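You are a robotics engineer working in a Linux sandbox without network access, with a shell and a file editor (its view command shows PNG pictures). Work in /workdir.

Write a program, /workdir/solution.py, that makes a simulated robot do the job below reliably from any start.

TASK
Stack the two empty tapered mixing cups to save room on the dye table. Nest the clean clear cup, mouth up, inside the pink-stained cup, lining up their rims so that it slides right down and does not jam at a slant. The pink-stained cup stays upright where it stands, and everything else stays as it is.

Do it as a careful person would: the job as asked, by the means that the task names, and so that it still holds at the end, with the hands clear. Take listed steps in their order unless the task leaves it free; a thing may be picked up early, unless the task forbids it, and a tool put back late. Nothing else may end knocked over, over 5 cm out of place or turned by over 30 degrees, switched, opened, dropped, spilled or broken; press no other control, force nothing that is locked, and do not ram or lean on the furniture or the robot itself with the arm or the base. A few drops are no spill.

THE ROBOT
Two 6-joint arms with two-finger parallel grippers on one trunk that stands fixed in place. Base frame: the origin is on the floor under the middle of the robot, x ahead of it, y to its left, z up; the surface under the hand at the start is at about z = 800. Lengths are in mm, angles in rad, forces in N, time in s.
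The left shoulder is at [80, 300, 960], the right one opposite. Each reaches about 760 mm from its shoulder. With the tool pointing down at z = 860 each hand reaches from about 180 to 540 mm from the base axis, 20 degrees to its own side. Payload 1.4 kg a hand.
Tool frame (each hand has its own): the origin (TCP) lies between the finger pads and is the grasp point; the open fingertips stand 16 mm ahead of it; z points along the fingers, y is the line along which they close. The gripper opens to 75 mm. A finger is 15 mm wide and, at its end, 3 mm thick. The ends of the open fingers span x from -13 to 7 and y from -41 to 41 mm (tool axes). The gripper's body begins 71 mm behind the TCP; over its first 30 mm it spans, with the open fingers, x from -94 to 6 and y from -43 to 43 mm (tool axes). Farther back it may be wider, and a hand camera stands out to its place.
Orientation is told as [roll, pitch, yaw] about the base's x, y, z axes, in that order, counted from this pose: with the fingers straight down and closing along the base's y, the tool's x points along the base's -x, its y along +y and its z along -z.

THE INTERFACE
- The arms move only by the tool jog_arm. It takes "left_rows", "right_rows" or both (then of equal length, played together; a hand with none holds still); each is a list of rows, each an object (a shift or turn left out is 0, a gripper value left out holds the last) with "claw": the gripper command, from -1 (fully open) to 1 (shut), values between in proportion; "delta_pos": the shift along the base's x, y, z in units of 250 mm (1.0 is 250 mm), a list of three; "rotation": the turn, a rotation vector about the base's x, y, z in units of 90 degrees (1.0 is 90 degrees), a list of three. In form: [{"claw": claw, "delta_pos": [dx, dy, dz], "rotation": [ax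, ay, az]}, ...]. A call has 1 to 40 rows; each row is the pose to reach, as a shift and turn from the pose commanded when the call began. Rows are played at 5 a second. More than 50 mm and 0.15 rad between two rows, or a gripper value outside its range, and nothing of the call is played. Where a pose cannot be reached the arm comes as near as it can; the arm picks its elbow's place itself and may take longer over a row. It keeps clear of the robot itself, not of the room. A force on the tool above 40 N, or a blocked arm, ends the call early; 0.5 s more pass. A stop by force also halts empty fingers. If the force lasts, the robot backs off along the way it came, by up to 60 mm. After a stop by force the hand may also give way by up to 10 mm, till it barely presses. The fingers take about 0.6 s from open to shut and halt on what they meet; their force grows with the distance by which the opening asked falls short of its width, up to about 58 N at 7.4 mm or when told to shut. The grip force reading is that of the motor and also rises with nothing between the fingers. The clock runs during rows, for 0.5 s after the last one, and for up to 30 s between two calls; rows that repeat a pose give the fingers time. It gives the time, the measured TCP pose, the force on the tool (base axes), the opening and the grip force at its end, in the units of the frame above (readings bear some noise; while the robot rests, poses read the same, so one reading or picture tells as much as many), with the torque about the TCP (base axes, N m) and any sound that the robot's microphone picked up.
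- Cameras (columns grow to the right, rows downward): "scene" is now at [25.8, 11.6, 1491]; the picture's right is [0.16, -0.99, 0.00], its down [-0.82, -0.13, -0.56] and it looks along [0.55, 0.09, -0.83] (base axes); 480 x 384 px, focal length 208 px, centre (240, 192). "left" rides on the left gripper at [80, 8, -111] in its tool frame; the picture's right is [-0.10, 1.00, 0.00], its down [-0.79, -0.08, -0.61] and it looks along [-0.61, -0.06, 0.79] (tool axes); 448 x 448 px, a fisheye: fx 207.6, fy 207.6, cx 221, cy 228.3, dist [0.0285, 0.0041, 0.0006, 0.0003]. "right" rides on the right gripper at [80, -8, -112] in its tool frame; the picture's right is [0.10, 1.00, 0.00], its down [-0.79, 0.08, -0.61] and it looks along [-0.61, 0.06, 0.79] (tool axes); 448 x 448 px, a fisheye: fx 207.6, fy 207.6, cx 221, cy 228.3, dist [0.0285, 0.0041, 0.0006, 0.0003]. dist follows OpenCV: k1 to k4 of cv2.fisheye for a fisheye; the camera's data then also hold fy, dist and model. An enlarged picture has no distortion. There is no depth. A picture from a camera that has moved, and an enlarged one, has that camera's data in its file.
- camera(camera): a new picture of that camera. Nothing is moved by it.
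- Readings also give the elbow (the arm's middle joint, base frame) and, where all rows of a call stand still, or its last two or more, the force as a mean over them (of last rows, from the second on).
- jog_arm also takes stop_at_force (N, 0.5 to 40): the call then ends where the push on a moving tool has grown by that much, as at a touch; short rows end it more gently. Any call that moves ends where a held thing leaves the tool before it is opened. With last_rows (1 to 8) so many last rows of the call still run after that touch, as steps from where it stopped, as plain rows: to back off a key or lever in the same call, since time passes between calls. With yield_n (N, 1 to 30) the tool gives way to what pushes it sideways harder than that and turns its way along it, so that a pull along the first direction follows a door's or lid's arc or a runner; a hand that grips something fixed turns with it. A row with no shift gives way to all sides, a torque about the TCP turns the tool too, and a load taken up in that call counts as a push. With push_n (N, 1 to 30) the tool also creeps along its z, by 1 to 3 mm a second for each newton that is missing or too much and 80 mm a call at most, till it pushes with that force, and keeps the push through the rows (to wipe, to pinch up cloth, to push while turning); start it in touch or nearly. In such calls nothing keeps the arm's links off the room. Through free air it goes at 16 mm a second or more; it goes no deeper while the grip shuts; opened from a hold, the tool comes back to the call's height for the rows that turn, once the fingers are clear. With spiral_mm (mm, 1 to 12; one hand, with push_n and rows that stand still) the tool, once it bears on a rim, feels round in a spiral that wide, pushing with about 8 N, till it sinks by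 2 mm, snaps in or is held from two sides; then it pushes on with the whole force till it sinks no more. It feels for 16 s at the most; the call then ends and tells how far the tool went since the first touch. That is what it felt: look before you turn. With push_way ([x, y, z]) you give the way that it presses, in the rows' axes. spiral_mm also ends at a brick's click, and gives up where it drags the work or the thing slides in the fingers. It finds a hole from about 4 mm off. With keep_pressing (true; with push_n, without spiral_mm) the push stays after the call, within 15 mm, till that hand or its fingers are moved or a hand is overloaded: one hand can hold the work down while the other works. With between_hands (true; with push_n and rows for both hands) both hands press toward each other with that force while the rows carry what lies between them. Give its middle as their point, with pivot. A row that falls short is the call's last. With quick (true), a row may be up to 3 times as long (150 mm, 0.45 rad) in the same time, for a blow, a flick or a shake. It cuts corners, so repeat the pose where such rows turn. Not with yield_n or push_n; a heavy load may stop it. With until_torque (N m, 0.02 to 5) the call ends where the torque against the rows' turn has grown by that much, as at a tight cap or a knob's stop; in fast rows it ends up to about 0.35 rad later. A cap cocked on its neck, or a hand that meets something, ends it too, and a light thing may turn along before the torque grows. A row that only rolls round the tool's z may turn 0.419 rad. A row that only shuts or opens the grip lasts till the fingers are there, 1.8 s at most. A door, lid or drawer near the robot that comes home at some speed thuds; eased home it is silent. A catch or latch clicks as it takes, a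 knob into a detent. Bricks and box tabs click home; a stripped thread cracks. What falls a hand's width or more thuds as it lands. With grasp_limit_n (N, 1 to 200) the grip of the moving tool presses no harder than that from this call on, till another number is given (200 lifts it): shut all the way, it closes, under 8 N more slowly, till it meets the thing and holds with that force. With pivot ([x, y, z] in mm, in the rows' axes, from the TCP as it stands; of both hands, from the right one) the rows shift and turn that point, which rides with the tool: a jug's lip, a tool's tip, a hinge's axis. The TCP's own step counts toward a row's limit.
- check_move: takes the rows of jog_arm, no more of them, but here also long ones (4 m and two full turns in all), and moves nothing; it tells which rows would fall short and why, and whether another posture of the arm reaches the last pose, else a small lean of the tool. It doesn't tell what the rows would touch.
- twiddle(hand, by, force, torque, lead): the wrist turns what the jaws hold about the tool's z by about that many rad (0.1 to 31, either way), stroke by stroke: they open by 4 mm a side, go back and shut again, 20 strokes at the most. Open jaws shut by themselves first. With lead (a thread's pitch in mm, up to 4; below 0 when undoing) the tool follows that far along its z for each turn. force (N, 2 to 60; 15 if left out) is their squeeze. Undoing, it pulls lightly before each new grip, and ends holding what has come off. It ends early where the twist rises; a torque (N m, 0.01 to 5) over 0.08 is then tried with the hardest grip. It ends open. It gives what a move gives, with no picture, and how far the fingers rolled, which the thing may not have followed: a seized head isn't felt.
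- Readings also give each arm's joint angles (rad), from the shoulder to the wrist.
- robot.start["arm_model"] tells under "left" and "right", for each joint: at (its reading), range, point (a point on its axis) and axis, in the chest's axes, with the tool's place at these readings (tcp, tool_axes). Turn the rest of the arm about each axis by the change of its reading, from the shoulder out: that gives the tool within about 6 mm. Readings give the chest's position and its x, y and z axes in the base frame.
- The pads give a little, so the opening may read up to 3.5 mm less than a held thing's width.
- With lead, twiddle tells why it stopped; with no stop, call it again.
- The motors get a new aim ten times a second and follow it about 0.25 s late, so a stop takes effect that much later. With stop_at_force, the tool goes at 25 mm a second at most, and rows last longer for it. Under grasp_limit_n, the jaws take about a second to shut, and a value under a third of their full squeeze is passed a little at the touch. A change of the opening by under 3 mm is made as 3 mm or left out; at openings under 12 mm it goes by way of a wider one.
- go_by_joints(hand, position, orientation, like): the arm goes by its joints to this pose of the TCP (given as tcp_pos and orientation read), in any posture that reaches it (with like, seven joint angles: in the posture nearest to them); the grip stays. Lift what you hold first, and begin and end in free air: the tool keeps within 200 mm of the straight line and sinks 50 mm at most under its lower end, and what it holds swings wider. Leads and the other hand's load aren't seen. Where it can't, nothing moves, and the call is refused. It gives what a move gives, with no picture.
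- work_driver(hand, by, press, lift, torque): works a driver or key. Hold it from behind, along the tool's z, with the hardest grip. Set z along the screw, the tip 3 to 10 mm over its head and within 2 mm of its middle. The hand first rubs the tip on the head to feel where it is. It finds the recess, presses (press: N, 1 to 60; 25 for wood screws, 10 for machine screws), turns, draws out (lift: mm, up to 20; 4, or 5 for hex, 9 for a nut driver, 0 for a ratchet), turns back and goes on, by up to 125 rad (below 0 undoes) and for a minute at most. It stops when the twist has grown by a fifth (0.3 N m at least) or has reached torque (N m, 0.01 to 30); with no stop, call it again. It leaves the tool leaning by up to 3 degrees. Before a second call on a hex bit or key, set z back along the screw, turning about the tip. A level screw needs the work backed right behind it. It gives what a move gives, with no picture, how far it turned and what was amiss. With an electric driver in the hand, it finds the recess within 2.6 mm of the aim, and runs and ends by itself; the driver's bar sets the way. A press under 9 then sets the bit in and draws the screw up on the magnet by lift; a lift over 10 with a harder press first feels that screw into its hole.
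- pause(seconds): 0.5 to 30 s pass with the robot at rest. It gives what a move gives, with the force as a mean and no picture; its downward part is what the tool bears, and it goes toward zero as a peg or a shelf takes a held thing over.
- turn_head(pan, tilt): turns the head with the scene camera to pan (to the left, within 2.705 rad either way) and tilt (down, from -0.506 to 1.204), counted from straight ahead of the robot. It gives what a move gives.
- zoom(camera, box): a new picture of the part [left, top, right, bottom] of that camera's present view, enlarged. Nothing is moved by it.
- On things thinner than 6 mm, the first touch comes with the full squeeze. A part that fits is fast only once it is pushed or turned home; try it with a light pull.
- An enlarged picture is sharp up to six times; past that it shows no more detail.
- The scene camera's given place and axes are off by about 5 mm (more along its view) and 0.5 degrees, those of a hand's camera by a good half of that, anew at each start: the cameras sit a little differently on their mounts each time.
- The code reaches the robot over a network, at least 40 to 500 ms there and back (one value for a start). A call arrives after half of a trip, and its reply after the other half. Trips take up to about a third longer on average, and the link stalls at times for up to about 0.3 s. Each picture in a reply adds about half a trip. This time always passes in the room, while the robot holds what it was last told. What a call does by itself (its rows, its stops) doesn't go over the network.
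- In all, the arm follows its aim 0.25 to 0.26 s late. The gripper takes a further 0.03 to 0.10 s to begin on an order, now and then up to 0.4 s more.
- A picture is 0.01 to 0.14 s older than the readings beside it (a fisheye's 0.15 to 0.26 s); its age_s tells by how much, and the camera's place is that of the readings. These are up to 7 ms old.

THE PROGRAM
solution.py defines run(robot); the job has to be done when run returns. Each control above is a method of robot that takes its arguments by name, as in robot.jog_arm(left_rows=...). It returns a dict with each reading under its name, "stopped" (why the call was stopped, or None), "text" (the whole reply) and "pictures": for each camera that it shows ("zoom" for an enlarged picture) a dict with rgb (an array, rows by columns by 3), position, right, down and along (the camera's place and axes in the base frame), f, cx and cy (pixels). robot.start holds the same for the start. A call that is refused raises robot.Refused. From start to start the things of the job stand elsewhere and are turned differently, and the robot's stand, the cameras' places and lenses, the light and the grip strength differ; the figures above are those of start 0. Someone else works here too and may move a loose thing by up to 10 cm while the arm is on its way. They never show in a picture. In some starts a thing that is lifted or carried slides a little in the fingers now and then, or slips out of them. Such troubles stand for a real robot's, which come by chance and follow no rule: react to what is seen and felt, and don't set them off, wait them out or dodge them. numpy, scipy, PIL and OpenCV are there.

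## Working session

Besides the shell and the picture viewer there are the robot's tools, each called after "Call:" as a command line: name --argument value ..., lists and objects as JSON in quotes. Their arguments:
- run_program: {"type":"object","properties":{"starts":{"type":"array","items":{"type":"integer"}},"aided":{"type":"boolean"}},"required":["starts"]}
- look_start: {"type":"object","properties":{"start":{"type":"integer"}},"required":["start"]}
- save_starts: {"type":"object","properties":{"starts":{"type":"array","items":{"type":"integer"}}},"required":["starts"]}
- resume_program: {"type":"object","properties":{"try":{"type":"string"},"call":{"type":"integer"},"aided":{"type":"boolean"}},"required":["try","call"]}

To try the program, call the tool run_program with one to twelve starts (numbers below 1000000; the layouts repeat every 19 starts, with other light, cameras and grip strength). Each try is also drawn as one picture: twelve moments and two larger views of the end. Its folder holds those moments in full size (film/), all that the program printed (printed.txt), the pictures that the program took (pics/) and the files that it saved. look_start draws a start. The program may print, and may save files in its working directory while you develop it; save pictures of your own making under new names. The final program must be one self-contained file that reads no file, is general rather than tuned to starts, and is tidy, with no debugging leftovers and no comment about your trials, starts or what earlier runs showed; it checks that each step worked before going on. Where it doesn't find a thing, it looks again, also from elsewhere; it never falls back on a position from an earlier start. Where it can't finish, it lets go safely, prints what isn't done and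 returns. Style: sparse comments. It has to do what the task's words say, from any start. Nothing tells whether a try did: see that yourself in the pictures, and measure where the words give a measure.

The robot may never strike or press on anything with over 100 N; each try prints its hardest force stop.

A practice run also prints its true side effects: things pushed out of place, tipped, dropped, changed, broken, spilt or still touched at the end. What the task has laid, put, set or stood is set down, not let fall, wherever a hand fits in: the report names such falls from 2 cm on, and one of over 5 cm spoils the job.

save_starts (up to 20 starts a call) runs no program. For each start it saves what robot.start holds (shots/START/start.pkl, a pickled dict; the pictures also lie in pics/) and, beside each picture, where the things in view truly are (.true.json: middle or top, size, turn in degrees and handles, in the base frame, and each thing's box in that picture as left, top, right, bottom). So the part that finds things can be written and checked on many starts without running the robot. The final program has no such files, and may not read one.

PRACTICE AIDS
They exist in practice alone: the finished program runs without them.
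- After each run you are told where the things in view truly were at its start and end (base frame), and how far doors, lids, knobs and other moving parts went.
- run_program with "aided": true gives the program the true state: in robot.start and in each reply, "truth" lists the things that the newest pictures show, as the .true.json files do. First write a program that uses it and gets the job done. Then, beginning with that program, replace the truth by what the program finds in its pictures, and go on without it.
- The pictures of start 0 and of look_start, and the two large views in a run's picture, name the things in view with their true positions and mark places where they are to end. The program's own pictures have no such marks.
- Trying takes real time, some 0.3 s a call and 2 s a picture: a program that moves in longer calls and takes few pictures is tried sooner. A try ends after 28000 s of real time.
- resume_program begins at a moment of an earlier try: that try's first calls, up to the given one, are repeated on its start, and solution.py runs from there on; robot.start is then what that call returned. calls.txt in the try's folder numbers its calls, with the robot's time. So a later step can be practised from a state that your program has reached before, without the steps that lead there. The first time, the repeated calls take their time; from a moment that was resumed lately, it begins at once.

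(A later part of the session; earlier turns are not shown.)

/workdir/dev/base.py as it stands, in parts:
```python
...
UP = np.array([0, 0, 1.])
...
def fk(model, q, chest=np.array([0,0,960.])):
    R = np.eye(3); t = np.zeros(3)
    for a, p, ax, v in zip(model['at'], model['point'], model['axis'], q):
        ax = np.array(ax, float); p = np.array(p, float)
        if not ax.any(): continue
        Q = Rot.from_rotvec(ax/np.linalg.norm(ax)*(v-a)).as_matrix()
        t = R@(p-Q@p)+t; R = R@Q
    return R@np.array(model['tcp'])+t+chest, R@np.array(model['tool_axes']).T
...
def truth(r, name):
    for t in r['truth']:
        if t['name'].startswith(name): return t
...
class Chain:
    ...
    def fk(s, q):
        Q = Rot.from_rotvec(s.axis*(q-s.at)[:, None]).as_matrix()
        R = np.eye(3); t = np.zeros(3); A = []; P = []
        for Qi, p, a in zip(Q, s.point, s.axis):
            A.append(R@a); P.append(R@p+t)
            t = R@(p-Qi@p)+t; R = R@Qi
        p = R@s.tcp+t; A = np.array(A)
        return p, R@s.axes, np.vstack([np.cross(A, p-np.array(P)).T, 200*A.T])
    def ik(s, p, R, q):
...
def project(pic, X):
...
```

```bash
cd /workdir; ls runs/008_start1; cat > /tmp/v.py <<'E'
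import pickle,cv2,numpy as np
rows=[]
for s in (1,6,12,14):
    d=pickle.load(open(f'runs/008_start{s}/data.pkl','rb'))
    rows.append(np.hstack([cv2.resize(p['pic']['rgb'][::-1,::-1,::-1],(330,330),interpolation=cv2.INTER_AREA) for p in d['pics'] if p['tag'].startswith('hand')]))
cv2.imwrite('/tmp/a.png',np.vstack(rows))
E
python3 /tmp/v.py
cat > /tmp/fr.py <<'E'
import sys; sys.path.insert(0,'dev')
from base import *
import pickle
np.set_printoptions(precision=1,suppress=True,linewidth=200)
for s in (1,12):
    d=pickle.load(open(f'runs/008_start{s}/data.pkl','rb'))
    ch=Chain(d['start']['arm_model']['left'],np.array(d['start']['chest position']))
    qp=ch.at
    print(s)
    for l in d['log'][1:]:
        q=np.array(l['q'])[ch.keep]; p,R,J=ch.fk(q)
        qm,_=ch.ik(l['p'],l['R'],q); qc,e=ch.ik(l['cp'],l['cR'],q)
        print('fkerr',p-l['p'],'move',np.round((qm-qp)*1000).astype(int),'lag',np.round((qc-qm)*1000).astype(int),l['k'].get('step'),round(e,1)); qp=qm
E
python3 /tmp/fr.py
```

```text
calls.txt
data.pkl
film
film.png
pics
printed.txt
solution.py
1
fkerr [-0.1 -0.   0.2] move [ 704  252 -549 -703    8   14] lag [  4  10  -3 -12   0  -9] 20 0.0
fkerr [-0.2  0.1  0.5] move [   4   15  132 -164    1    0] lag [  0  11  17 -17  -1  -9] 20 0.0
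fkerr [0.7 0.6 0.1] move [   0   35   89 -124    1    0] lag [  0   9  12 -11  -1  -9] 20 0.0
fkerr [-0.2 -0.4 -0.1] move [  -2  -26 -218  265   -1   -2] lag [  2 -14  -6  10   0  -8] 15 0.0
fkerr [-0.2 -0.3 -0.3] move [-251  -47   65  -17   -3  -10] lag [ -2  -3 -12   3   3   2] 20 0.0
fkerr [-0.1 -0.5  0. ] move [   0    5  119 -150    1    1] lag [ -1  12  15 -13   2   1] 20 0.0
fkerr [0.1 0.7 0.1] move [   0   36   88 -121   -1   -1] lag [-1 12  8 -9  3  2] 20 0.0
fkerr [ 0.   0.1 -0.4] move [  -3  -27 -205  260   -3    0] lag [  2 -17 -14  14   5   2] 15 0.0
fkerr [-0.3 -0.2 -0.1] move [  -1    1   87 -115  -11   11] lag [ -3  -6  14 -15  -7   5] 6 0.0
fkerr [-0.1  0.4 -0.6] move [  48 -147  241  -84   17   46] lag [  6 -24  17 -14   3   4] 15 0.0
fkerr [ 0.3  0.1 -0.2] move [ -1  -6 -34  18  79 -22] lag [  0 -19 -10  11   6  -7] 6 0.0
fkerr [ 0.2  0.1 -0.1] move [-30 108 -59 -77 -73 -33] lag [ -4  18 -23  -3 -10  -3] 15 0.0
fkerr [0.3 0.  0.5] move [ -80  -97   66   50 -112   14] lag [ -4 -18   8   5  -6   4] 6 0.0
fkerr [ 0.1 -0.4  0.7] move [  -1   56 -119  126   28  -17] lag [  0  14 -10   8   8  -2] 15 0.0
fkerr [0.  0.  0.1] move [ 43 -44  11   4  73 -32] lag [  5 -22   5  -5   6  -8] 6 0.0
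fkerr [-0.5 -0.1 -0.6] move [ 38 -59  86 -15  52  39] lag [  5 -14   9 -11  10   2] 15 0.0
fkerr [ 0.1  0.  -0.6] move [ -46  -31   88 -105 -124    5] lag [ -4 -14   5  -9  -8   2] 6 0.0
fkerr [-0.  -0.2  0.8] move [  -8  119 -131   10   58    1] lag [ -4  15 -17  14   9  -2] 15 0.0
fkerr [-0.1 -0.1 -0.4] move [  49   47 -173  120   65   18] lag [ 7  9 -3  3  9  3] 6 0.0
fkerr [-0.1  0.3 -0. ] move [ -36 -104  242 -130  -61  -14] lag [ -4 -12  13 -18  -6  -2] 15 0.0
fkerr [0.1 0.3 0.1] move [  47  101 -146   65  -13  -48] lag [ 4 11 -8  7 -3 -4] 6 0.0
fkerr [ 0.  -0.2  0.1] move [-1 -3 -7 -4 55 38] lag [  1 -21   1 -14   6   2] 15 0.0
12
fkerr [-0.7 -0.1  0.1] move [ 509  478 -957 -541   10   12] lag [ 3  6  8 -8 -2 -7] 20 0.0
fkerr [-0.   0.1  0.3] move [   1  -17  236 -208   -1    0] lag [ 2 -4  0 -1 -1 -6] 20 0.0
fkerr [ 0.1 -0.1  0.5] move [   0   -3  112 -128    0    0] lag [ 2 16 -3  1 -1 -6] 20 0.0
fkerr [0.4 0.4 0.7] move [   0   18 -320  314    0    0] lag [  2   8 -21  15  -1  -6] 15 0.0
fkerr [-0.3 -0.1 -0.4] move [-241  198 -431  202    3   -5] lag [ -4  -6  61 -25  -4  -1] 20 2.6
fkerr [-0.1 -0.2  0.4] move [   0  -89  411 -278    0    0] lag [ -4 -10   5  -8  -4  -1] 20 0.0
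fkerr [-0.1  0.6  0.5] move [   1  -11  145 -143    1    0] lag [-5 -2  6 -8 -4 -2] 20 0.0
fkerr [-0.2  0.5  0. ] move [  -2  111 -554  416   -2   -1] lag [ -3 -18  58 -21  -2   0] 15 2.6
fkerr [-0.1 -0.  -0.9] move [   4 -271  591 -281   41  -11] lag [  1  -2 -43   8   6  -4] 6 0.0
fkerr [-0.2  0.1 -0.3] move [-12 -31   4  40 -11  34] lag [ -4   0 -24  18  -1   7] 15 0.0
fkerr [-0.3  0.3 -0.8] move [ 56 -16  26  -7  62 -10] lag [  7 -14  -4   7   7  -6] 6 0.0
fkerr [-0.2  0.2 -0.7] move [ -30   -6   80 -141  -61    5] lag [ -8  -8   2  -7 -12   6] 15 0.0
fkerr [-0.3  0.   0. ] move [ -19  185 -296  164   23   31] lag [ -5  18 -22  18  -1   4] 6 0.0
fkerr [-0.3 -0.1 -0.4] move [  -7  -49  161  -70 -115  -37] lag [ -7 -16  -7   2 -12  -4] 15 0.0
fkerr [-0.2  0.5 -0.9] move [  35 -110   61  -30   85  -42] lag [  4 -16   1  -3   6  -7] 6 0.0
fkerr [-0.1  0.1  1.2] move [-24   2 -52 118 -80 -23] lag [ -4  -9 -20  20  -2  -4] 15 0.0
fkerr [-0.2  0.  -0. ] move [  -7   53   21 -129   58   93] lag [-3 13 -3 -9  5  8] 6 0.0
fkerr [-0.1  0.   0.3] move [  12 -127  177  -44   24   -1] lag [ 5 -8  4 -8  6 -1] 15 0.0
fkerr [-0.4  0.1 -0.1] move [ -11  267 -460  208  -32  -45] lag [ -4  17 -18  13  -4  -6] 6 0.0
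fkerr [-0.4  0.3  0.4] move [  37 -116  191 -105   86   62] lag [  3 -15   4   3   6   9] 15 0.0
fkerr [-0.3 -0.7 -0.1] move [  -1  209 -493  236  -18  -68] lag [  3  -5  47 -13  -6  -4] 6 2.5
fkerr [-0.1  0.1  0.5] move [ -25  -69  325 -157  -68   -2] lag [ -3   2 -14  -4  -8  -2] 15 0.0
```

View /tmp/a.png

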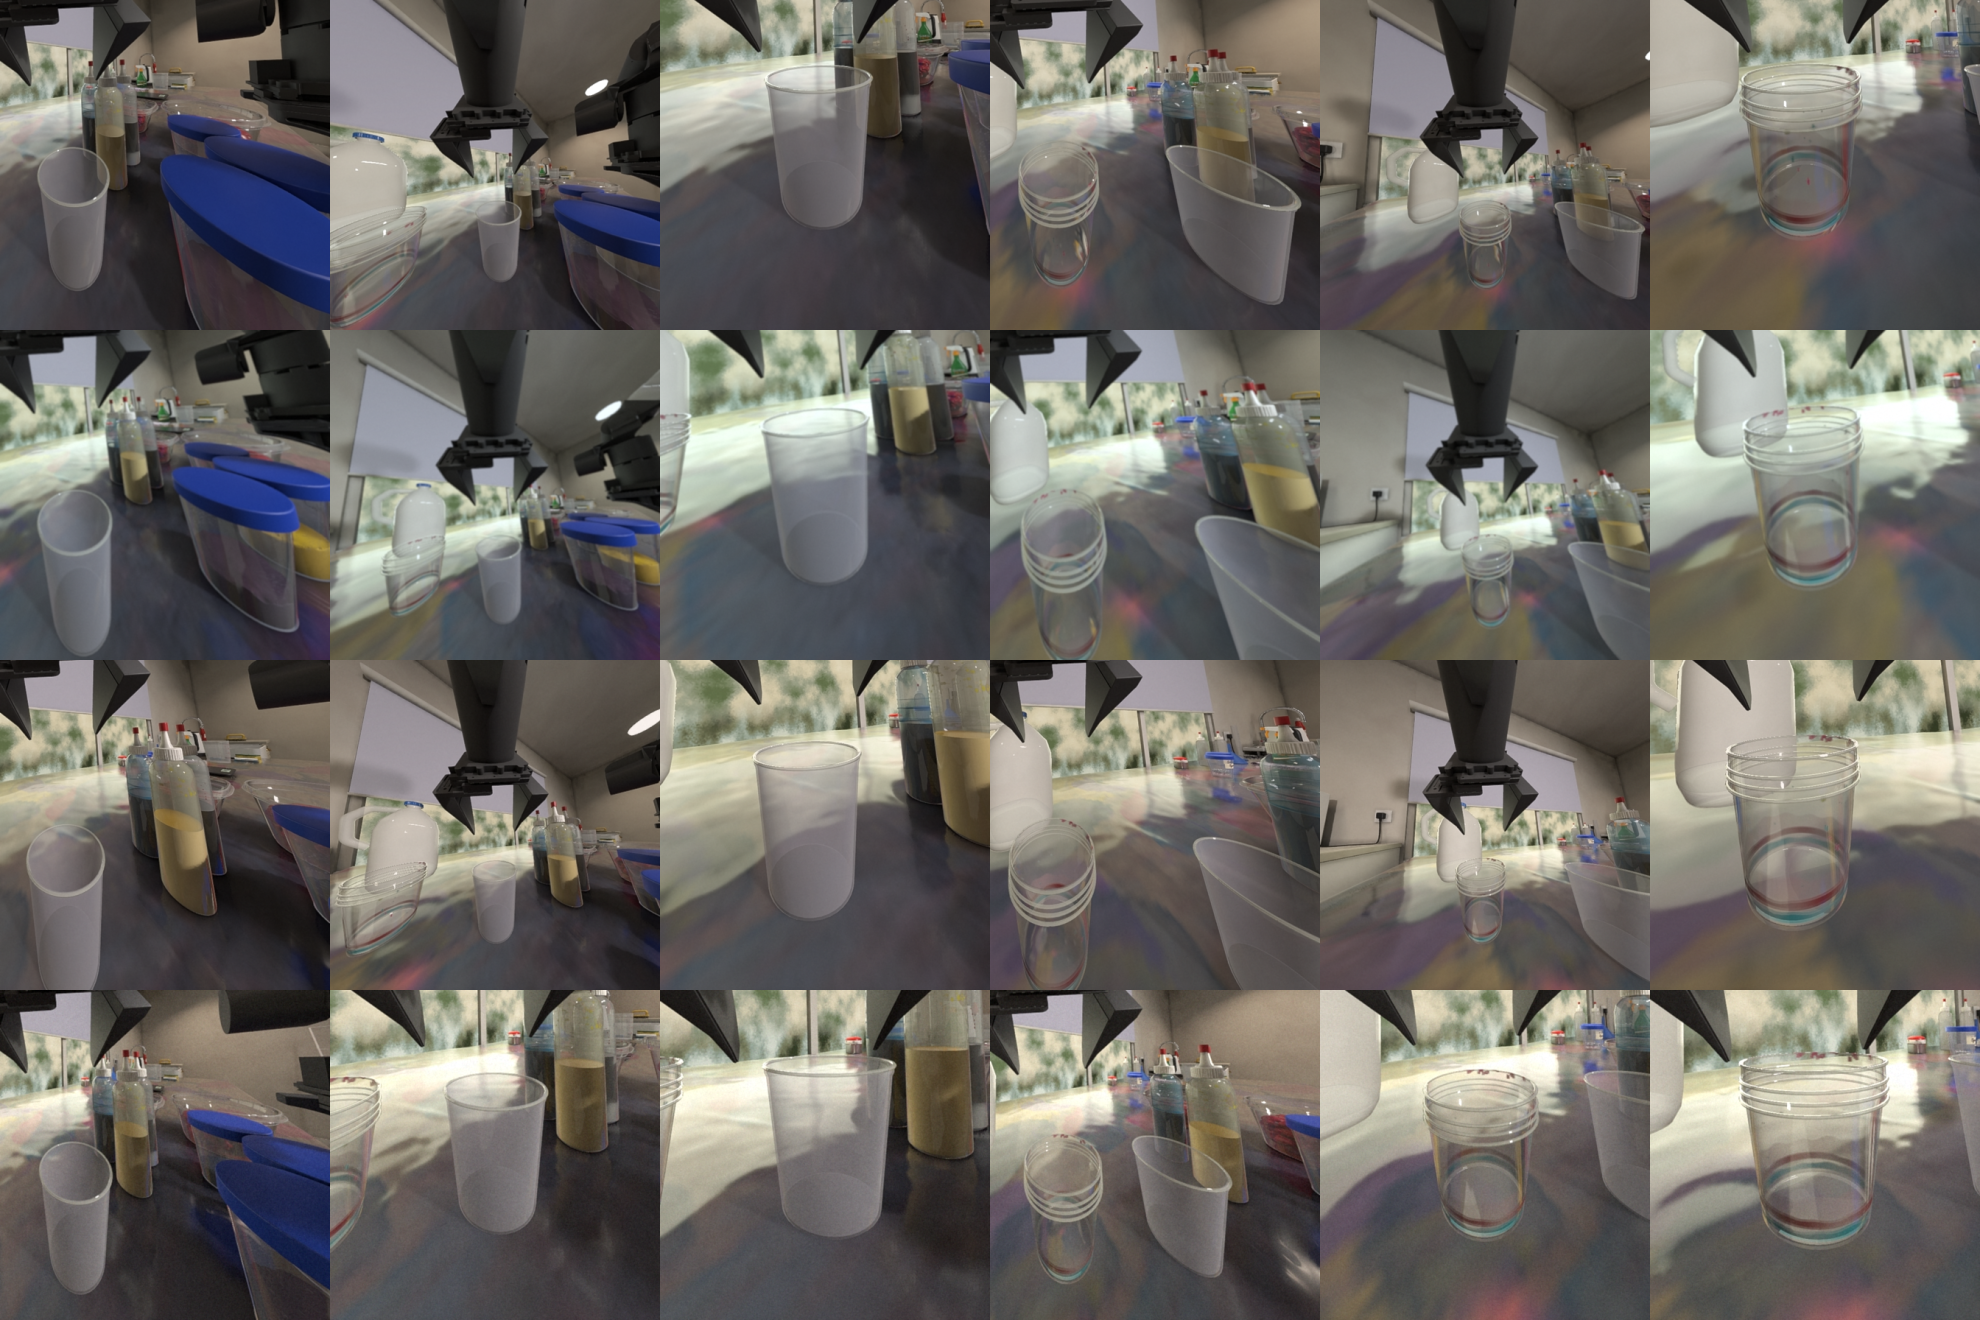

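```bash
cd /workdir; cat > /tmp/v.py <<'E'
import pickle,cv2,numpy as np
d=pickle.load(open(f'runs/008_start14/data.pkl','rb'))
P=[p for p in d['pics'] if p['tag'].startswith('hand')]
cv2.imwrite('/tmp/a.png',np.hstack([cv2.resize(p['pic']['rgb'][::-1,::-1,::-1][60:370,90:370],None,fx=2.8,fy=2.8,interpolation=cv2.INTER_CUBIC) for p in (P[2],P[5])]))
for p in (P[2],P[5]): print({k:v for k,v in p['pic'].items() if k!='rgb'})
E
python3 /tmp/v.py
```

```text
{'position': array([466.4, -44.5, 902.3]), 'right': array([0.6859, 0.7246, 0.0671]), 'down': array([-0.0893, -0.0076,  0.996 ]), 'along': array([ 0.7221, -0.6891,  0.0595]), 'f': 346.1, 'cx': 248.7, 'cy': 411.3, 'age_s': 0.224}
{'position': array([519.2,  35.5, 901.6]), 'right': array([0.5493, 0.8326, 0.0719]), 'down': array([-0.089 , -0.0273,  0.9957]), 'along': array([ 0.8309, -0.5532,  0.059 ]), 'f': 343.0, 'cx': 247.3, 'cy': 411.6, 'age_s': 0.216}
```

View /tmp/a.png

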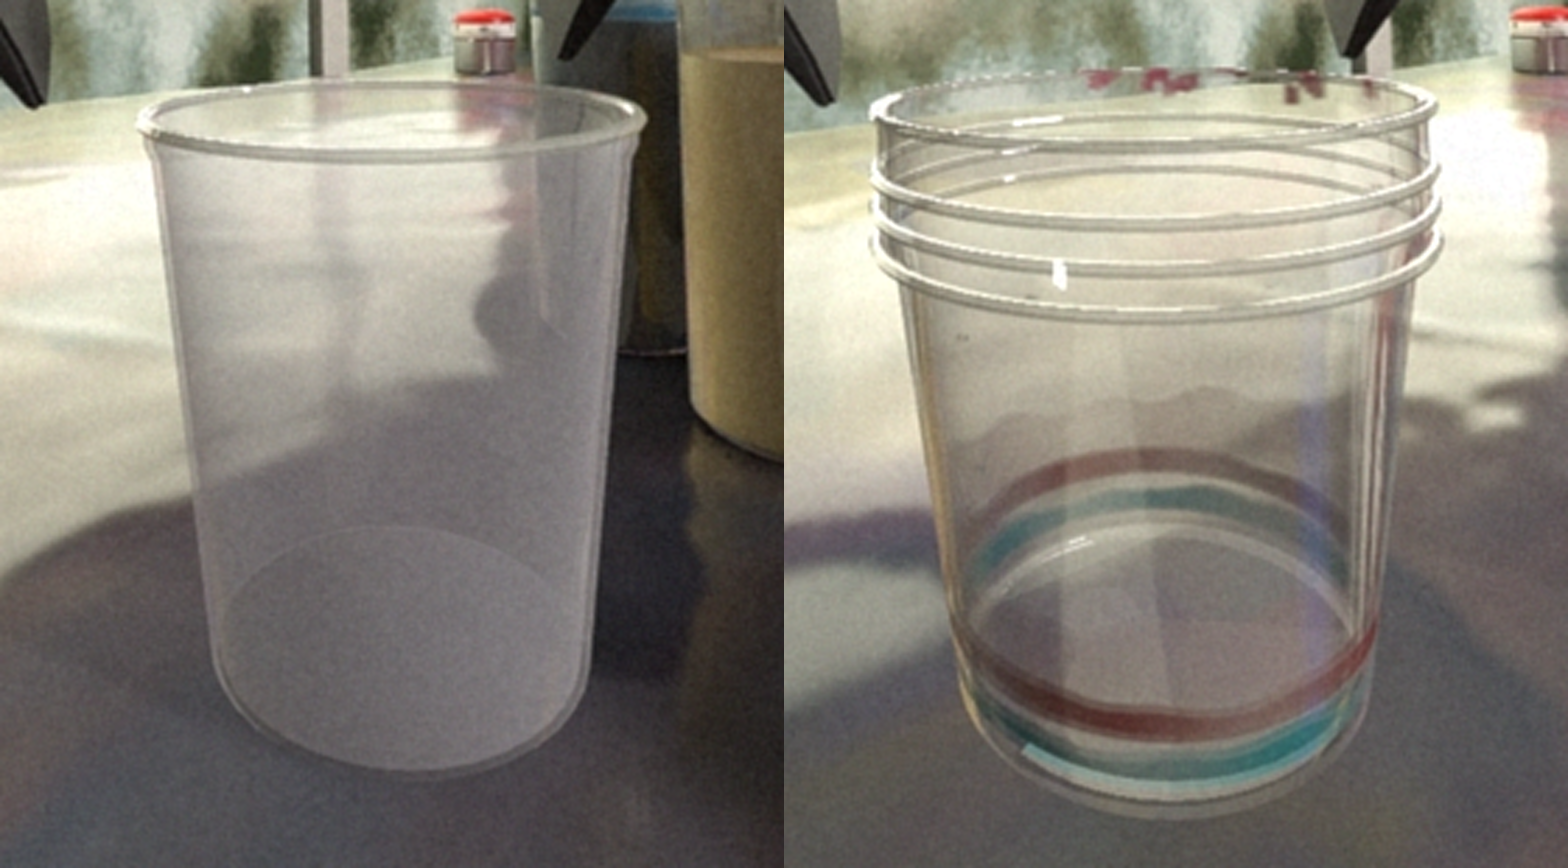

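```bash
cd /workdir; cat > dev/vis.py <<'E'
from scipy import ndimage as ndi
CLEAR = dict(height=80.0, foot=27.0, top=35.5, rings=[(36.0, 79.0, 1.0)])
STAINED = dict(height=83.0, foot=29.5, top=38.0, rings=[(38.5, 82.0, 1.0), (38.5, 72.0, 1.0), (38.0, 67.0, 1.0), (37.5, 62.0, 1.0)])
def unit(v):
    return v/np.linalg.norm(v, axis=-1, keepdims=True)
def outline(shape, foot, axis, eye):
    """Points, tangents and tube radii of the lines by which a cup shows from eye."""
    d = eye-foot; h = d@axis
    e1 = d-h*axis; far = np.linalg.norm(e1); e1 = e1/far; e2 = np.cross(axis, e1)
    ring = lambda a: np.outer(np.cos(a), e1)+np.outer(np.sin(a), e2)
    slope = (shape['top']-shape['foot'])/shape['height']
    side = np.arccos(np.clip((shape['foot']+slope*h)/far, -0.9, 0.9))
    P, T, W, K = [], [], [], []
    def add(p, t, w, k):
        P.append(p); T.append(t); W.append(np.full(len(p), w)); K.append(np.full(len(p), k))
    for i, (r, z, w) in enumerate(shape['rings']):
        a = np.linspace(-np.pi, np.pi, 56 if i == 0 else 28, endpoint=False)
        add(foot+z*axis+r*ring(a), ring(a+np.pi/2), w, 3+i)
    a = np.linspace(-side, side, 26) if h > 0 else np.linspace(-np.pi, np.pi, 26, endpoint=False)
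    add(foot+shape['foot']*ring(a), ring(a+np.pi/2), 0, 0)
    z = np.linspace(4, shape['rings'][-1][1]-6, 20)[:, None]
    for k, e in enumerate(ring(np.array([-side, side]))):
        add(foot+z*axis+(shape['foot']+slope*z)*e, np.tile(unit(axis+slope*e), (len(z), 1)), 0, 1+k)
    return np.vstack(P), np.vstack(T), np.concatenate(W), np.concatenate(K)
def trace(pic, P, T):
    u = project(pic, P); t = unit(project(pic, P+0.2*T)-u)
    return u, t, np.c_[-t[:, 1], t[:, 0]]
def sample(img, u):
    u = u.astype(np.float32)
    return cv2.remap(img, u[..., 0]-0.5, u[..., 1]-0.5, cv2.INTER_LINEAR, borderMode=cv2.BORDER_REPLICATE)
class View:
    def __init__(s, pic):
        s.pic = pic; s.eye = np.array(pic['position'], float)
        g = np.sqrt(pic['rgb'].astype(np.float32).mean(2)+8)*20
        s.grey = cv2.GaussianBlur(g, (0, 0), 0.8)
        d = cv2.Sobel(cv2.blur(s.grey, (1, 7)), cv2.CV_32F, 1, 0, ksize=1)/2
        s.grain = max(0.3, float(np.percentile(np.abs(d), 40))/0.52)
        s.maps = {}
    def strength(s, d):
        d = np.abs(d)**2
        return d/(d+(3.0*s.grain)**2)
    def edge_maps(s, spread):
        if spread not in s.maps:
            y, x = np.mgrid[-7:8, -7:8]; out = []
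            for a in np.arange(12)*np.pi/12:
                n, t = x*np.cos(a)+y*np.sin(a), y*np.cos(a)-x*np.sin(a)
                k = n*np.exp(-n*n/1.2-t*t/18); k /= (k*n).sum()
                out.append(np.abs(cv2.filter2D(s.grey, -1, k.astype(np.float32))))
            out = np.array(out); top = out.max(0); maps = []
            gy, gx = np.mgrid[:top.shape[0], :top.shape[1]]+0.5
            for a, m in zip(np.arange(12)*np.pi/12, out):
                n = np.array([np.cos(a), np.sin(a)]); g = np.dstack([gx, gy])
                peak = (m >= sample(m, g+n)) & (m >= sample(m, g-n)) & (m > 0.8*top)
                e = (s.strength(m)*peak).astype(np.float32)
                e = cv2.dilate(e, cv2.getStructuringElement(cv2.MORPH_ELLIPSE, (2*spread+1,)*2))
                maps.append(np.pad(cv2.GaussianBlur(e, (0, 0), 0.5*spread), 1, constant_values=0.25))
            s.maps[spread] = np.array(maps)
        return s.maps[spread]
    def rough(s, shape, foot, axis, shifts, spread):
        P, T, W, K = outline(shape, foot, axis, s.eye)
        n = trace(s.pic, P, T)[2]
        b = np.round(np.arctan2(n[:, 1], n[:, 0])/np.pi*12).astype(int) % 12
        maps = s.edge_maps(spread)
        u = project(s.pic, P+shifts[:, None]).astype(int)+1
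        return maps[b, u[..., 1].clip(0, maps.shape[1]-1), u[..., 0].clip(0, maps.shape[2]-1)].mean(1)
    def profiles(s, P, T, W, offs):
        u, t, n = trace(s.pic, P, T)
        depth = (P-s.eye)@s.pic['along']
        w = np.maximum(W*s.pic['f']/depth, 1.4)[:, None]
        def slope(o):
            c = u[:, None]+o[..., None]*n[:, None]
            return sum(sample(s.grey, c+k*t[:, None]+0.75*n[:, None])-sample(s.grey, c+k*t[:, None]-0.75*n[:, None]) for k in (-3, -1.5, 0, 1.5, 3))/7.5
        o = np.tile(offs, (len(P), 1))
        a, b = slope(o-w), slope(o+w)
        d = np.where(W[:, None] > 0, np.maximum(np.abs(a-b)/2-0.25*np.abs(a+b), 0), np.abs(slope(o)))
        peak = d >= ndi.maximum_filter1d(d, 7, axis=1)
        h, wd = s.grey.shape
        seen = (u[:, 0] > 3) & (u[:, 0] < wd-3) & (u[:, 1] > 3) & (u[:, 1] < h-3)
        return u, n, s.strength(d)*peak*seen[:, None], seen
OFFS = np.arange(-10, 10.1, 0.5)
def tilt(axis, w):
    return Rot.from_rotvec(w).apply(axis)
def refine(view, shape, foot, axis, stiff=30.0, widths=(3.0, 2.0, 1.2, 0.8)):
    axis0 = axis; mid = shape['height']/2
    for sg in widths:
        P, T, W, K = outline(shape, foot, axis, view.eye)
        u, n, f, seen = view.profiles(P, T, W, OFFS)
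        c = foot+mid*axis
        G = np.stack([((project(view.pic, P+0.1*e)-u)*n).sum(1)*10 for e in np.eye(3)], 1)
        J = np.c_[G, np.cross(P-c, G)]
        prior = np.diag([1e-3]*3+[stiff]*3); back = np.r_[0, 0, 0, np.cross(axis, axis0)]
        x = np.zeros(6)
        for _ in range(8):
            w = f*np.exp(-0.5*((OFFS-(J@x)[:, None])/sg)**2)
            tot = w.sum(1); aim = w@OFFS/(tot+1e-9); k = tot/(tot+0.25)/sg**2
            x = np.linalg.solve(J.T@(k[:, None]*J)+prior, J.T@(k*aim)+prior@back)
        axis = tilt(axis, x[3:]); foot = c+x[:3]-mid*axis
    hit = (f*np.exp(-0.5*((OFFS-(J@x)[:, None])/1.0)**2)).max(1)
    return dict(foot=foot, axis=axis, score=hit[seen].mean() if seen.mean() > 0.5 else 0, parts=[hit[K == k].mean() for k in range(K.max()+1)], hit=hit, aim=aim-J@x)
def peaks(shifts, score, count, apart):
    out = []; score = score.copy()
    for _ in range(count):
        i = score.argmax(); out.append(shifts[i])
        score[np.linalg.norm(shifts-shifts[i], axis=1) < apart] = -1
    return out
def locate(view, shape, foot, axis, reach=24, count=8):
    g = np.arange(-reach, reach+1, 3.0)
    shifts = np.stack(np.meshgrid(g, g, g), -1).reshape(-1, 3)
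    score = view.rough(shape, foot, axis, shifts, 3)
    return max((refine(view, shape, foot+d, axis) for d in peaks(shifts, score, count, 7)), key=lambda r: r['score'])
def draw(view, shape, fit, k=2):
    im = cv2.resize(view.pic['rgb'][:, :, ::-1], None, fx=k, fy=k, interpolation=cv2.INTER_CUBIC)
    P = outline(shape, fit['foot'], fit['axis'], view.eye)[0]
    for u, h in zip(project(view.pic, P), fit.get('hit', np.ones(len(P)))):
        cv2.circle(im, tuple(np.round(u*k-0.5).astype(int)), 1, (0, 255, 0) if h > 0.4 else (0, 0, 255), -1)
    return im[::-1, ::-1].copy() if im.shape[0] == im.shape[1] else im
E
cat > /tmp/f.py <<'E'
exec(open('dev/base.py').read()); exec(open('dev/vis.py').read())
import pickle,time
np.set_printoptions(precision=2,suppress=True,linewidth=200)
ims=[];res=[]
for s in (1,6,12,14):
    d=pickle.load(open(f'runs/008_start{s}/data.pkl','rb'))
    for p in d['pics']:
        if p['tag'] in('wide',) or p['tag'].startswith('full'): continue
        if p['pic']['f']<200: continue
        name=p['tag'].split('_')[-1]; sh=CLEAR if name=='clear' else STAINED
        c=np.array(truth(d['start'],name)['centre']); c[2]=800
        t0=time.time(); v=View(p['pic']); f=locate(v,sh,c,UP)
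        print(s,p['tag'],int(p['pic']['f']),'grain %.2f'%v.grain,f['foot']+80*f['axis']-c-[0,0,80],np.degrees(f['axis'][:2]),'%.2f'%f['score'],np.array(f['parts']),'%.2f'%(time.time()-t0))
        res.append((p['pic'],name,f,p['tag'],c))
        if s==14 and (p['pic']['f']>300): ims.append(cv2.resize(draw(v,sh,f),(700,700)))
pickle.dump(res,open('/tmp/res.pkl','wb'))
cv2.imwrite('/tmp/a.png',np.hstack(ims[-2:]))
E
python3 /tmp/f.py
```

```text
1 clear 1076 grain 0.59 [-24.26  -1.87  26.54] [-1.71  0.74] 0.89 [0.97 0.92 0.92 0.84] 0.29
1 stained 1076 grain 0.44 [-14.11  -8.44   9.98] [-3.25 -0.49] 0.67 [0.68 0.63 0.68 0.71 0.67 0.68 0.6 ] 0.34
1 hand_clear 249 grain 0.52 [-3.2   0.27 11.04] [-4.68  1.38] 0.69 [0.34 0.81 0.95 0.71] 0.25
1 hand_stained 250 grain 0.41 [11.16  3.64  9.57] [-0.84  0.83] 0.59 [0.52 0.78 0.51 0.68 0.55 0.56 0.51] 0.33
6 clear 1168 grain 0.55 [-16.68   5.53  19.9 ] [-1.1  -0.11] 0.90 [0.92 0.85 0.83 0.94] 0.24
6 stained 1168 grain 0.52 [-10.11   6.19  11.7 ] [-6.22  0.07] 0.65 [0.67 0.48 0.48 0.75 0.62 0.68 0.7 ] 0.33
6 hand_clear 256 grain 0.57 [ 0.93 -0.07 -1.07] [ 0.78 -0.51] 0.70 [0.12 0.94 0.96 0.79] 0.25
6 hand_stained 250 grain 0.46 [ 3.19  1.93 -0.94] [-0.57  0.21] 0.57 [0.62 0.44 0.64 0.58 0.52 0.59 0.52] 0.39
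12 clear 1145 grain 0.55 [-16.27   2.32  21.69] [-2.06 -0.14] 0.89 [0.95 0.92 0.9  0.84] 0.24
12 stained 1145 grain 0.49 [-15.84  -4.07  20.27] [-4.19 -1.24] 0.66 [0.83 0.46 0.85 0.62 0.59 0.62 0.67] 0.33
12 hand_clear 251 grain 0.59 [ 5.52  3.74 -2.29] [-0.69 -2.51] 0.67 [0.67 0.18 0.95 0.75] 0.26
12 hand_stained 282 grain 0.46 [ 4.89  9.21 -0.22] [ 0.71 -1.34] 0.58 [0.82 0.46 0.69 0.54 0.57 0.54 0.47] 0.35
14 clear 1437 grain 0.45 [-17.94  12.15  23.58] [-1.8   0.27] 0.86 [0.94 0.89 0.88 0.81] 0.25
14 stained 1437 grain 0.38 [-10.95   9.08  13.62] [-3.86  0.34] 0.68 [0.71 0.71 0.46 0.73 0.7  0.7  0.6 ] 0.35
14 hand_clear 268 grain 0.98 [-4.03 -1.76  5.81] [-2.32 -1.25] 0.66 [0.14 0.83 0.88 0.76] 0.27
14 hand_clear 346 grain 0.91 [-3.22 -3.66  5.05] [-3.45 -0.39] 0.64 [0.52 0.89 0.44 0.67] 0.28
14 hand_stained 260 grain 0.84 [-1.12  1.58  5.25] [-3.75 -0.31] 0.53 [0.56 0.69 0.55 0.55 0.47 0.52 0.4 ] 0.38
14 hand_stained 343 grain 0.84 [ 1.09 -2.26  3.86] [-2.27 -0.97] 0.53 [0.62 0.53 0.76 0.5  0.48 0.49 0.46] 0.35
```

```bash
cd /workdir; cat > dev/shapefit.py <<'E'
exec(open('dev/base.py').read()); exec(open('dev/vis.py').read())
import pickle,time,copy
from scipy.optimize import least_squares
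np.set_printoptions(precision=2,suppress=True,linewidth=200)
res=pickle.load(open('/tmp/res.pkl','rb'))
def pack(sh): return np.r_[sh['foot'],sh['top'],np.array(sh['rings'])[:,:2].ravel()]
def unpack(x,sh):
    s=copy.deepcopy(sh); s['foot'],s['top']=x[:2]; s['rings']=[(x[2+2*i],x[3+2*i],r[2]) for i,r in enumerate(sh['rings'])]; return s
for name,sh in (('clear',CLEAR),('stained',STAINED)):
    R=[(View(p),f,tag,c) for p,n,f,tag,c in res if n==name]
    for it in range(7):
        obs=[]
        for i,(v,f,tag,c) in enumerate(R):
            f=locate(v,sh,f['foot'],f['axis'],reach=6,count=4); R[i]=(v,f,tag,c)
            P,T,W,K=outline(sh,f['foot'],f['axis'],v.eye); u,n,ff,seen=v.profiles(P,T,W,OFFS)
            sg=2.5 if it<3 else 1.3
            w=ff*np.exp(-.5*(OFFS/sg)**2); tot=w.sum(1); aim=w@OFFS/(tot+1e-9)
            obs.append((u+aim[:,None]*n,n,np.sqrt(tot/(tot+.25))))
        x0=pack(sh); m=len(x0)
        def fun(x):
            s=unpack(x,sh); out=[]
            for i,((v,f,tag,c),(u,n,w)) in enumerate(zip(R,obs)):
                y=x[m+5*i:m+5*i+5]; ax=tilt(f['axis'],np.r_[y[3:]/80,0]); foot=f['foot']+y[:3]
                out.append(w*((project(v.pic,outline(s,foot,ax,v.eye)[0])-u)*n).sum(1))
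                if not tag.startswith('hand'): out.append((foot-c)/4); out.append(ax[:2]/0.004)
            return np.concatenate(out)
        r=least_squares(fun,np.r_[x0,np.zeros(5*len(R))],loss='soft_l1',max_nfev=6)
        sh=unpack(r.x,sh)
        for i,(v,f,tag,c) in enumerate(R):
            y=r.x[m+5*i:m+5*i+5]; f['axis']=tilt(f['axis'],np.r_[y[3:]/80,0]); f['foot']=f['foot']+y[:3]
        print(name,pack(sh),np.mean([f['score'] for _,f,_,_ in R]))
    for v,f,tag,c in R:
        f=refine(v,sh,f['foot'],f['axis'])
        print(tag,f['foot']+80*f['axis']-c-[0,0,80],np.degrees(f['axis'][:2]),'%.2f'%f['score'],np.array(f['parts']))
    cv2.imwrite(f'/tmp/{name}.png',draw(v,sh,f,3)[170:1100,250:1100])
cv2.imwrite('/tmp/a.png',np.hstack([cv2.imread('/tmp/clear.png'),cv2.imread('/tmp/stained.png')]))
E
time python3 dev/shapefit.py
```

```text
clear [27.85 36.59 37.28 80.22] 0.7687564778686032
clear [28.03 36.67 37.18 78.63] 0.7903798307299225
clear [28.19 36.77 37.21 78.05] 0.8518782360723275
clear [28.26 36.92 37.12 77.56] 0.8673964659770651
clear [28.28 36.99 37.12 77.58] 0.8814778681937524
clear [28.27 37.   37.11 77.58] 0.8868792905215198
clear [28.29 37.01 37.1  77.56] 0.8867045689641061
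clear [-3.46 -5.88 -0.16] [-0.09  0.55] 0.95 [0.98 0.92 0.91 0.97]
hand_clear [ 1.02 -3.85 10.24] [-3.55  0.16] 0.89 [0.9  0.91 0.95 0.85]
clear [-4.01  6.41  4.7 ] [-0.05 -0.11] 0.94 [0.95 0.88 0.85 0.98]
hand_clear [ 4.62 -2.63 -0.71] [ 0.73 -0.54] 0.85 [0.86 0.94 0.93 0.77]
clear [ 7.87  1.13 -3.45] [-0.22 -0.34] 0.96 [0.96 0.93 0.93 0.97]
hand_clear [ 6.29  4.89 -0.86] [-0.16 -2.73] 0.87 [0.93 0.91 0.95 0.8 ]
clear [ 3.26  6.49 -0.79] [-0.11 -0.15] 0.95 [0.96 0.88 0.93 0.97]
hand_clear [-0.93 -5.25  5.7 ] [-2.47 -1.32] 0.81 [0.81 0.88 0.95 0.75]
hand_clear [-2.2  -5.95  6.11] [-3.29 -0.53] 0.73 [0.62 0.83 0.9  0.68]
stained [29.81 38.77 39.41 82.62 39.35 72.72 38.94 67.7  38.65 62.84] 0.6049525735010381
stained [29.55 39.14 39.6  81.92 39.55 72.21 39.17 67.29 39.03 62.56] 0.6164349718395172
stained [29.59 39.88 40.15 82.33 40.07 72.67 39.75 67.74 39.73 63.1 ] 0.6233028154131435
stained [29.59 40.1  40.31 82.42 40.19 72.91 39.96 67.92 39.89 63.17] 0.6231920206283059
stained [29.52 40.2  40.36 82.24 40.2  72.93 40.05 67.87 39.99 63.05] 0.6322897697789107
stained [29.61 40.52 40.67 82.45 40.51 73.28 40.43 68.15 40.39 63.23] 0.639949869314453
stained [29.49 40.59 40.64 82.18 40.49 73.17 40.45 68.02 40.47 63.06] 0.6556777955288943
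stained [ 1.01 -5.91 -7.16] [-1.57  1.16] 0.70 [0.68 0.4  0.68 0.87 0.66 0.66 0.71]
hand_stained [ 5.4  -0.97  6.78] [-4.18 -0.66] 0.67 [0.64 0.4  0.68 0.76 0.75 0.65 0.66]
stained [-5.8   6.12  6.1 ] [-1.45  0.22] 0.70 [0.66 0.44 0.58 0.84 0.72 0.69 0.76]
hand_stained [ 8.53 -0.14 -3.71] [0.42 0.11] 0.58 [0.68 0.26 0.57 0.65 0.67 0.56 0.52]
stained [1.04 0.02 4.1 ] [-1.95 -0.09] 0.69 [0.79 0.38 0.83 0.72 0.69 0.61 0.77]
hand_stained [ 7.15  7.69 -2.09] [ 0.89 -3.23] 0.67 [0.79 0.64 0.45 0.65 0.79 0.67 0.68]
stained [-1.63  7.23  3.2 ] [-0.61 -0.2 ] 0.75 [0.59 0.67 0.47 0.84 0.73 0.82 0.9 ]
hand_stained [ 3.29 -2.54  1.85] [-3.02 -1.89] 0.53 [0.49 0.51 0.47 0.59 0.58 0.58 0.45]
hand_stained [ 2.08 -4.23  2.04] [-3.37 -2.24] 0.60 [0.62 0.69 0.57 0.58 0.65 0.57 0.57]
real	0m19.497s
user	0m25.057s
sys	0m0.255s
```

View /tmp/a.png

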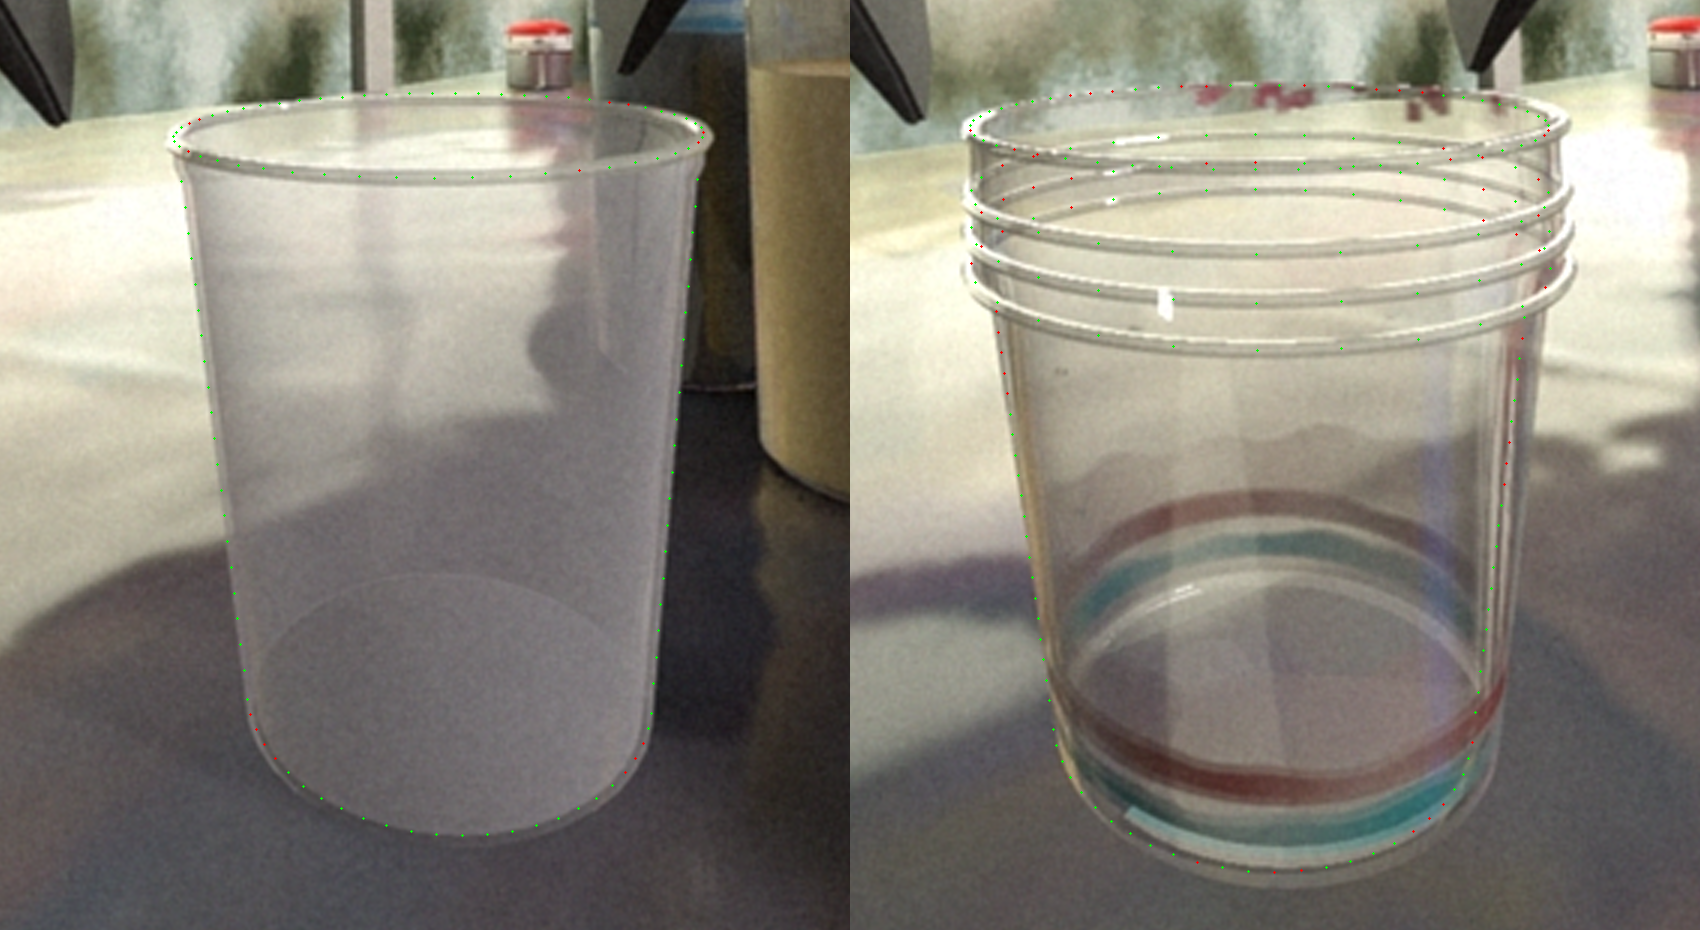

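```bash
cd /workdir; sed -i 's/^CLEAR = .*/CLEAR = dict(height=80.0, foot=28.0, top=37.0, rings=[(37.1, 79.6, 1.1)])/; s/^STAINED = .*/STAINED = dict(height=83.0, foot=31.5, top=40.5, rings=[(40.6, 83.2, 1.0), (40.5, 74.2, 1.0), (40.4, 69.0, 1.0), (40.4, 64.0, 1.0)])/' dev/vis.py
cat > /tmp/p.py <<'E'
exec(open('dev/base.py').read()); exec(open('dev/vis.py').read())
import pickle
np.set_printoptions(precision=2,suppress=True,linewidth=200)
res=pickle.load(open('/tmp/res.pkl','rb'))
out=[]
for name,sh in (('clear',CLEAR),('stained',STAINED)):
    tiles=[]
    for p,n,f,tag,c in res:
        if n!=name: continue
        v=View(p); f=locate(v,sh,f['foot'],f['axis'],reach=9,count=8)
        print(tag,f['foot']+80*f['axis']-c-[0,0,80],np.degrees(f['axis'][:2]),'%.2f'%f['score'],np.array(f['parts']))
        if not tag.startswith('hand'): continue
        foot,axis=f['foot'],f['axis']; d=v.eye-foot; h=d@axis; e1=d-h*axis; far=np.linalg.norm(e1); e1/=far; e2=np.cross(axis,e1)
        slope=(sh['top']-sh['foot'])/sh['height']; side=np.arccos((sh['foot']+slope*h)/far)
        z,r=np.mgrid[92:-8:-0.25,25:46:0.25]
        t=[]
        for a in (-side,side,0):
            e=np.cos(a)*e1+np.sin(a)*e2
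            if a==0:
                z2,a2=np.mgrid[92:-8:-0.25,-0.3:0.3:0.02]
                X=foot+z2[...,None]*axis+(sh['foot']+slope*z2)[...,None]*(np.cos(a2)[...,None]*e1+np.sin(a2)[...,None]*e2)
            else: X=foot+z[...,None]*axis+r[...,None]*e
            g=sample(v.grey,project(p,X)); gm=np.hypot(*np.gradient(g))
            t.append(gm/(gm+0.5))
        tiles.append(np.hstack(t))
    out.append(np.mean(tiles,0))
im=cv2.cvtColor(cv2.resize((np.hstack(out)*290).clip(0,255).astype(np.uint8),None,fx=2.5,fy=2.5),cv2.COLOR_GRAY2BGR)
for z in (0,10,60,70,80): cv2.line(im,(0,int((92-z)*10)),(12,int((92-z)*10)),(0,0,255)); cv2.line(im,(485,int((92-z)*10)),(505,int((92-z)*10)),(0,0,255)); cv2.line(im,(975,int((92-z)*10)),(990,int((92-z)*10)),(0,0,255))
for o in (0,210,495,705):
    for r in (30,35,40): 
        for y in (0,490,980): cv2.line(im,(o+(r-25)*10,y),(o+(r-25)*10,y+20),(0,0,255))
cv2.imwrite('/tmp/a.png',im)
E
python3 /tmp/p.py
```

```text
clear [-1.64 -6.3  -4.49] [-0.59  0.56] 0.95 [0.96 0.91 0.93 0.97]
hand_clear [ 1.77 -4.7   8.2 ] [-3.88  0.29] 0.82 [0.78 0.82 0.87 0.81]
clear [-3.44  6.43  1.9 ] [-0.67 -0.1 ] 0.96 [0.99 0.91 0.91 0.97]
hand_clear [ 5.58 -3.2  -2.92] [ 0.55 -0.35] 0.74 [0.62 0.76 0.79 0.76]
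clear [10.08  1.1  -7.59] [-0.74 -0.26] 0.95 [0.96 0.94 0.93 0.96]
hand_clear [ 7.47  4.37 -3.07] [-0.36 -2.52] 0.76 [0.72 0.73 0.73 0.79]
clear [ 4.92  6.03 -4.65] [-0.62 -0.04] 0.94 [0.94 0.9  0.91 0.96]
hand_clear [-0.14 -6.06  3.41] [-2.74 -1.09] 0.75 [0.67 0.76 0.84 0.74]
hand_clear [-1.99 -5.97  4.06] [-3.29 -0.54] 0.71 [0.54 0.88 0.87 0.67]
stained [-4.67 -5.92 -5.65] [-7.22 -0.02] 0.69 [0.71 0.67 0.73 0.78 0.63 0.7  0.56]
hand_stained [10.42 -1.26  6.42] [-1.93 -1.1 ] 0.62 [0.63 0.61 0.51 0.68 0.57 0.64 0.62]
stained [-7.21  5.83  2.93] [-7.48 -2.12] 0.67 [0.72 0.47 0.77 0.74 0.6  0.7  0.58]
hand_stained [ 8.77 -1.01 -4.84] [ 0.1  -0.06] 0.61 [0.76 0.43 0.45 0.63 0.71 0.59 0.61]
stained [ 3.27  0.63 -2.95] [-8.29 -1.37] 0.70 [0.84 0.63 0.86 0.7  0.67 0.75 0.48]
hand_stained [10.47  7.32 -4.25] [ 0.09 -2.2 ] 0.67 [0.82 0.6  0.53 0.68 0.76 0.64 0.6 ]
stained [ 21.29   6.77 -21.2 ] [-2.7  0.5] 0.70 [0.69 0.75 0.56 0.79 0.71 0.68 0.63]
hand_stained [ 3.83 -3.09  0.77] [-2.79 -0.87] 0.57 [0.78 0.6  0.24 0.62 0.62 0.55 0.49]
hand_stained [ 5.67 -7.33  2.65] [-0.15 -4.23] 0.55 [0.59 0.51 0.64 0.41 0.51 0.65 0.67]
```

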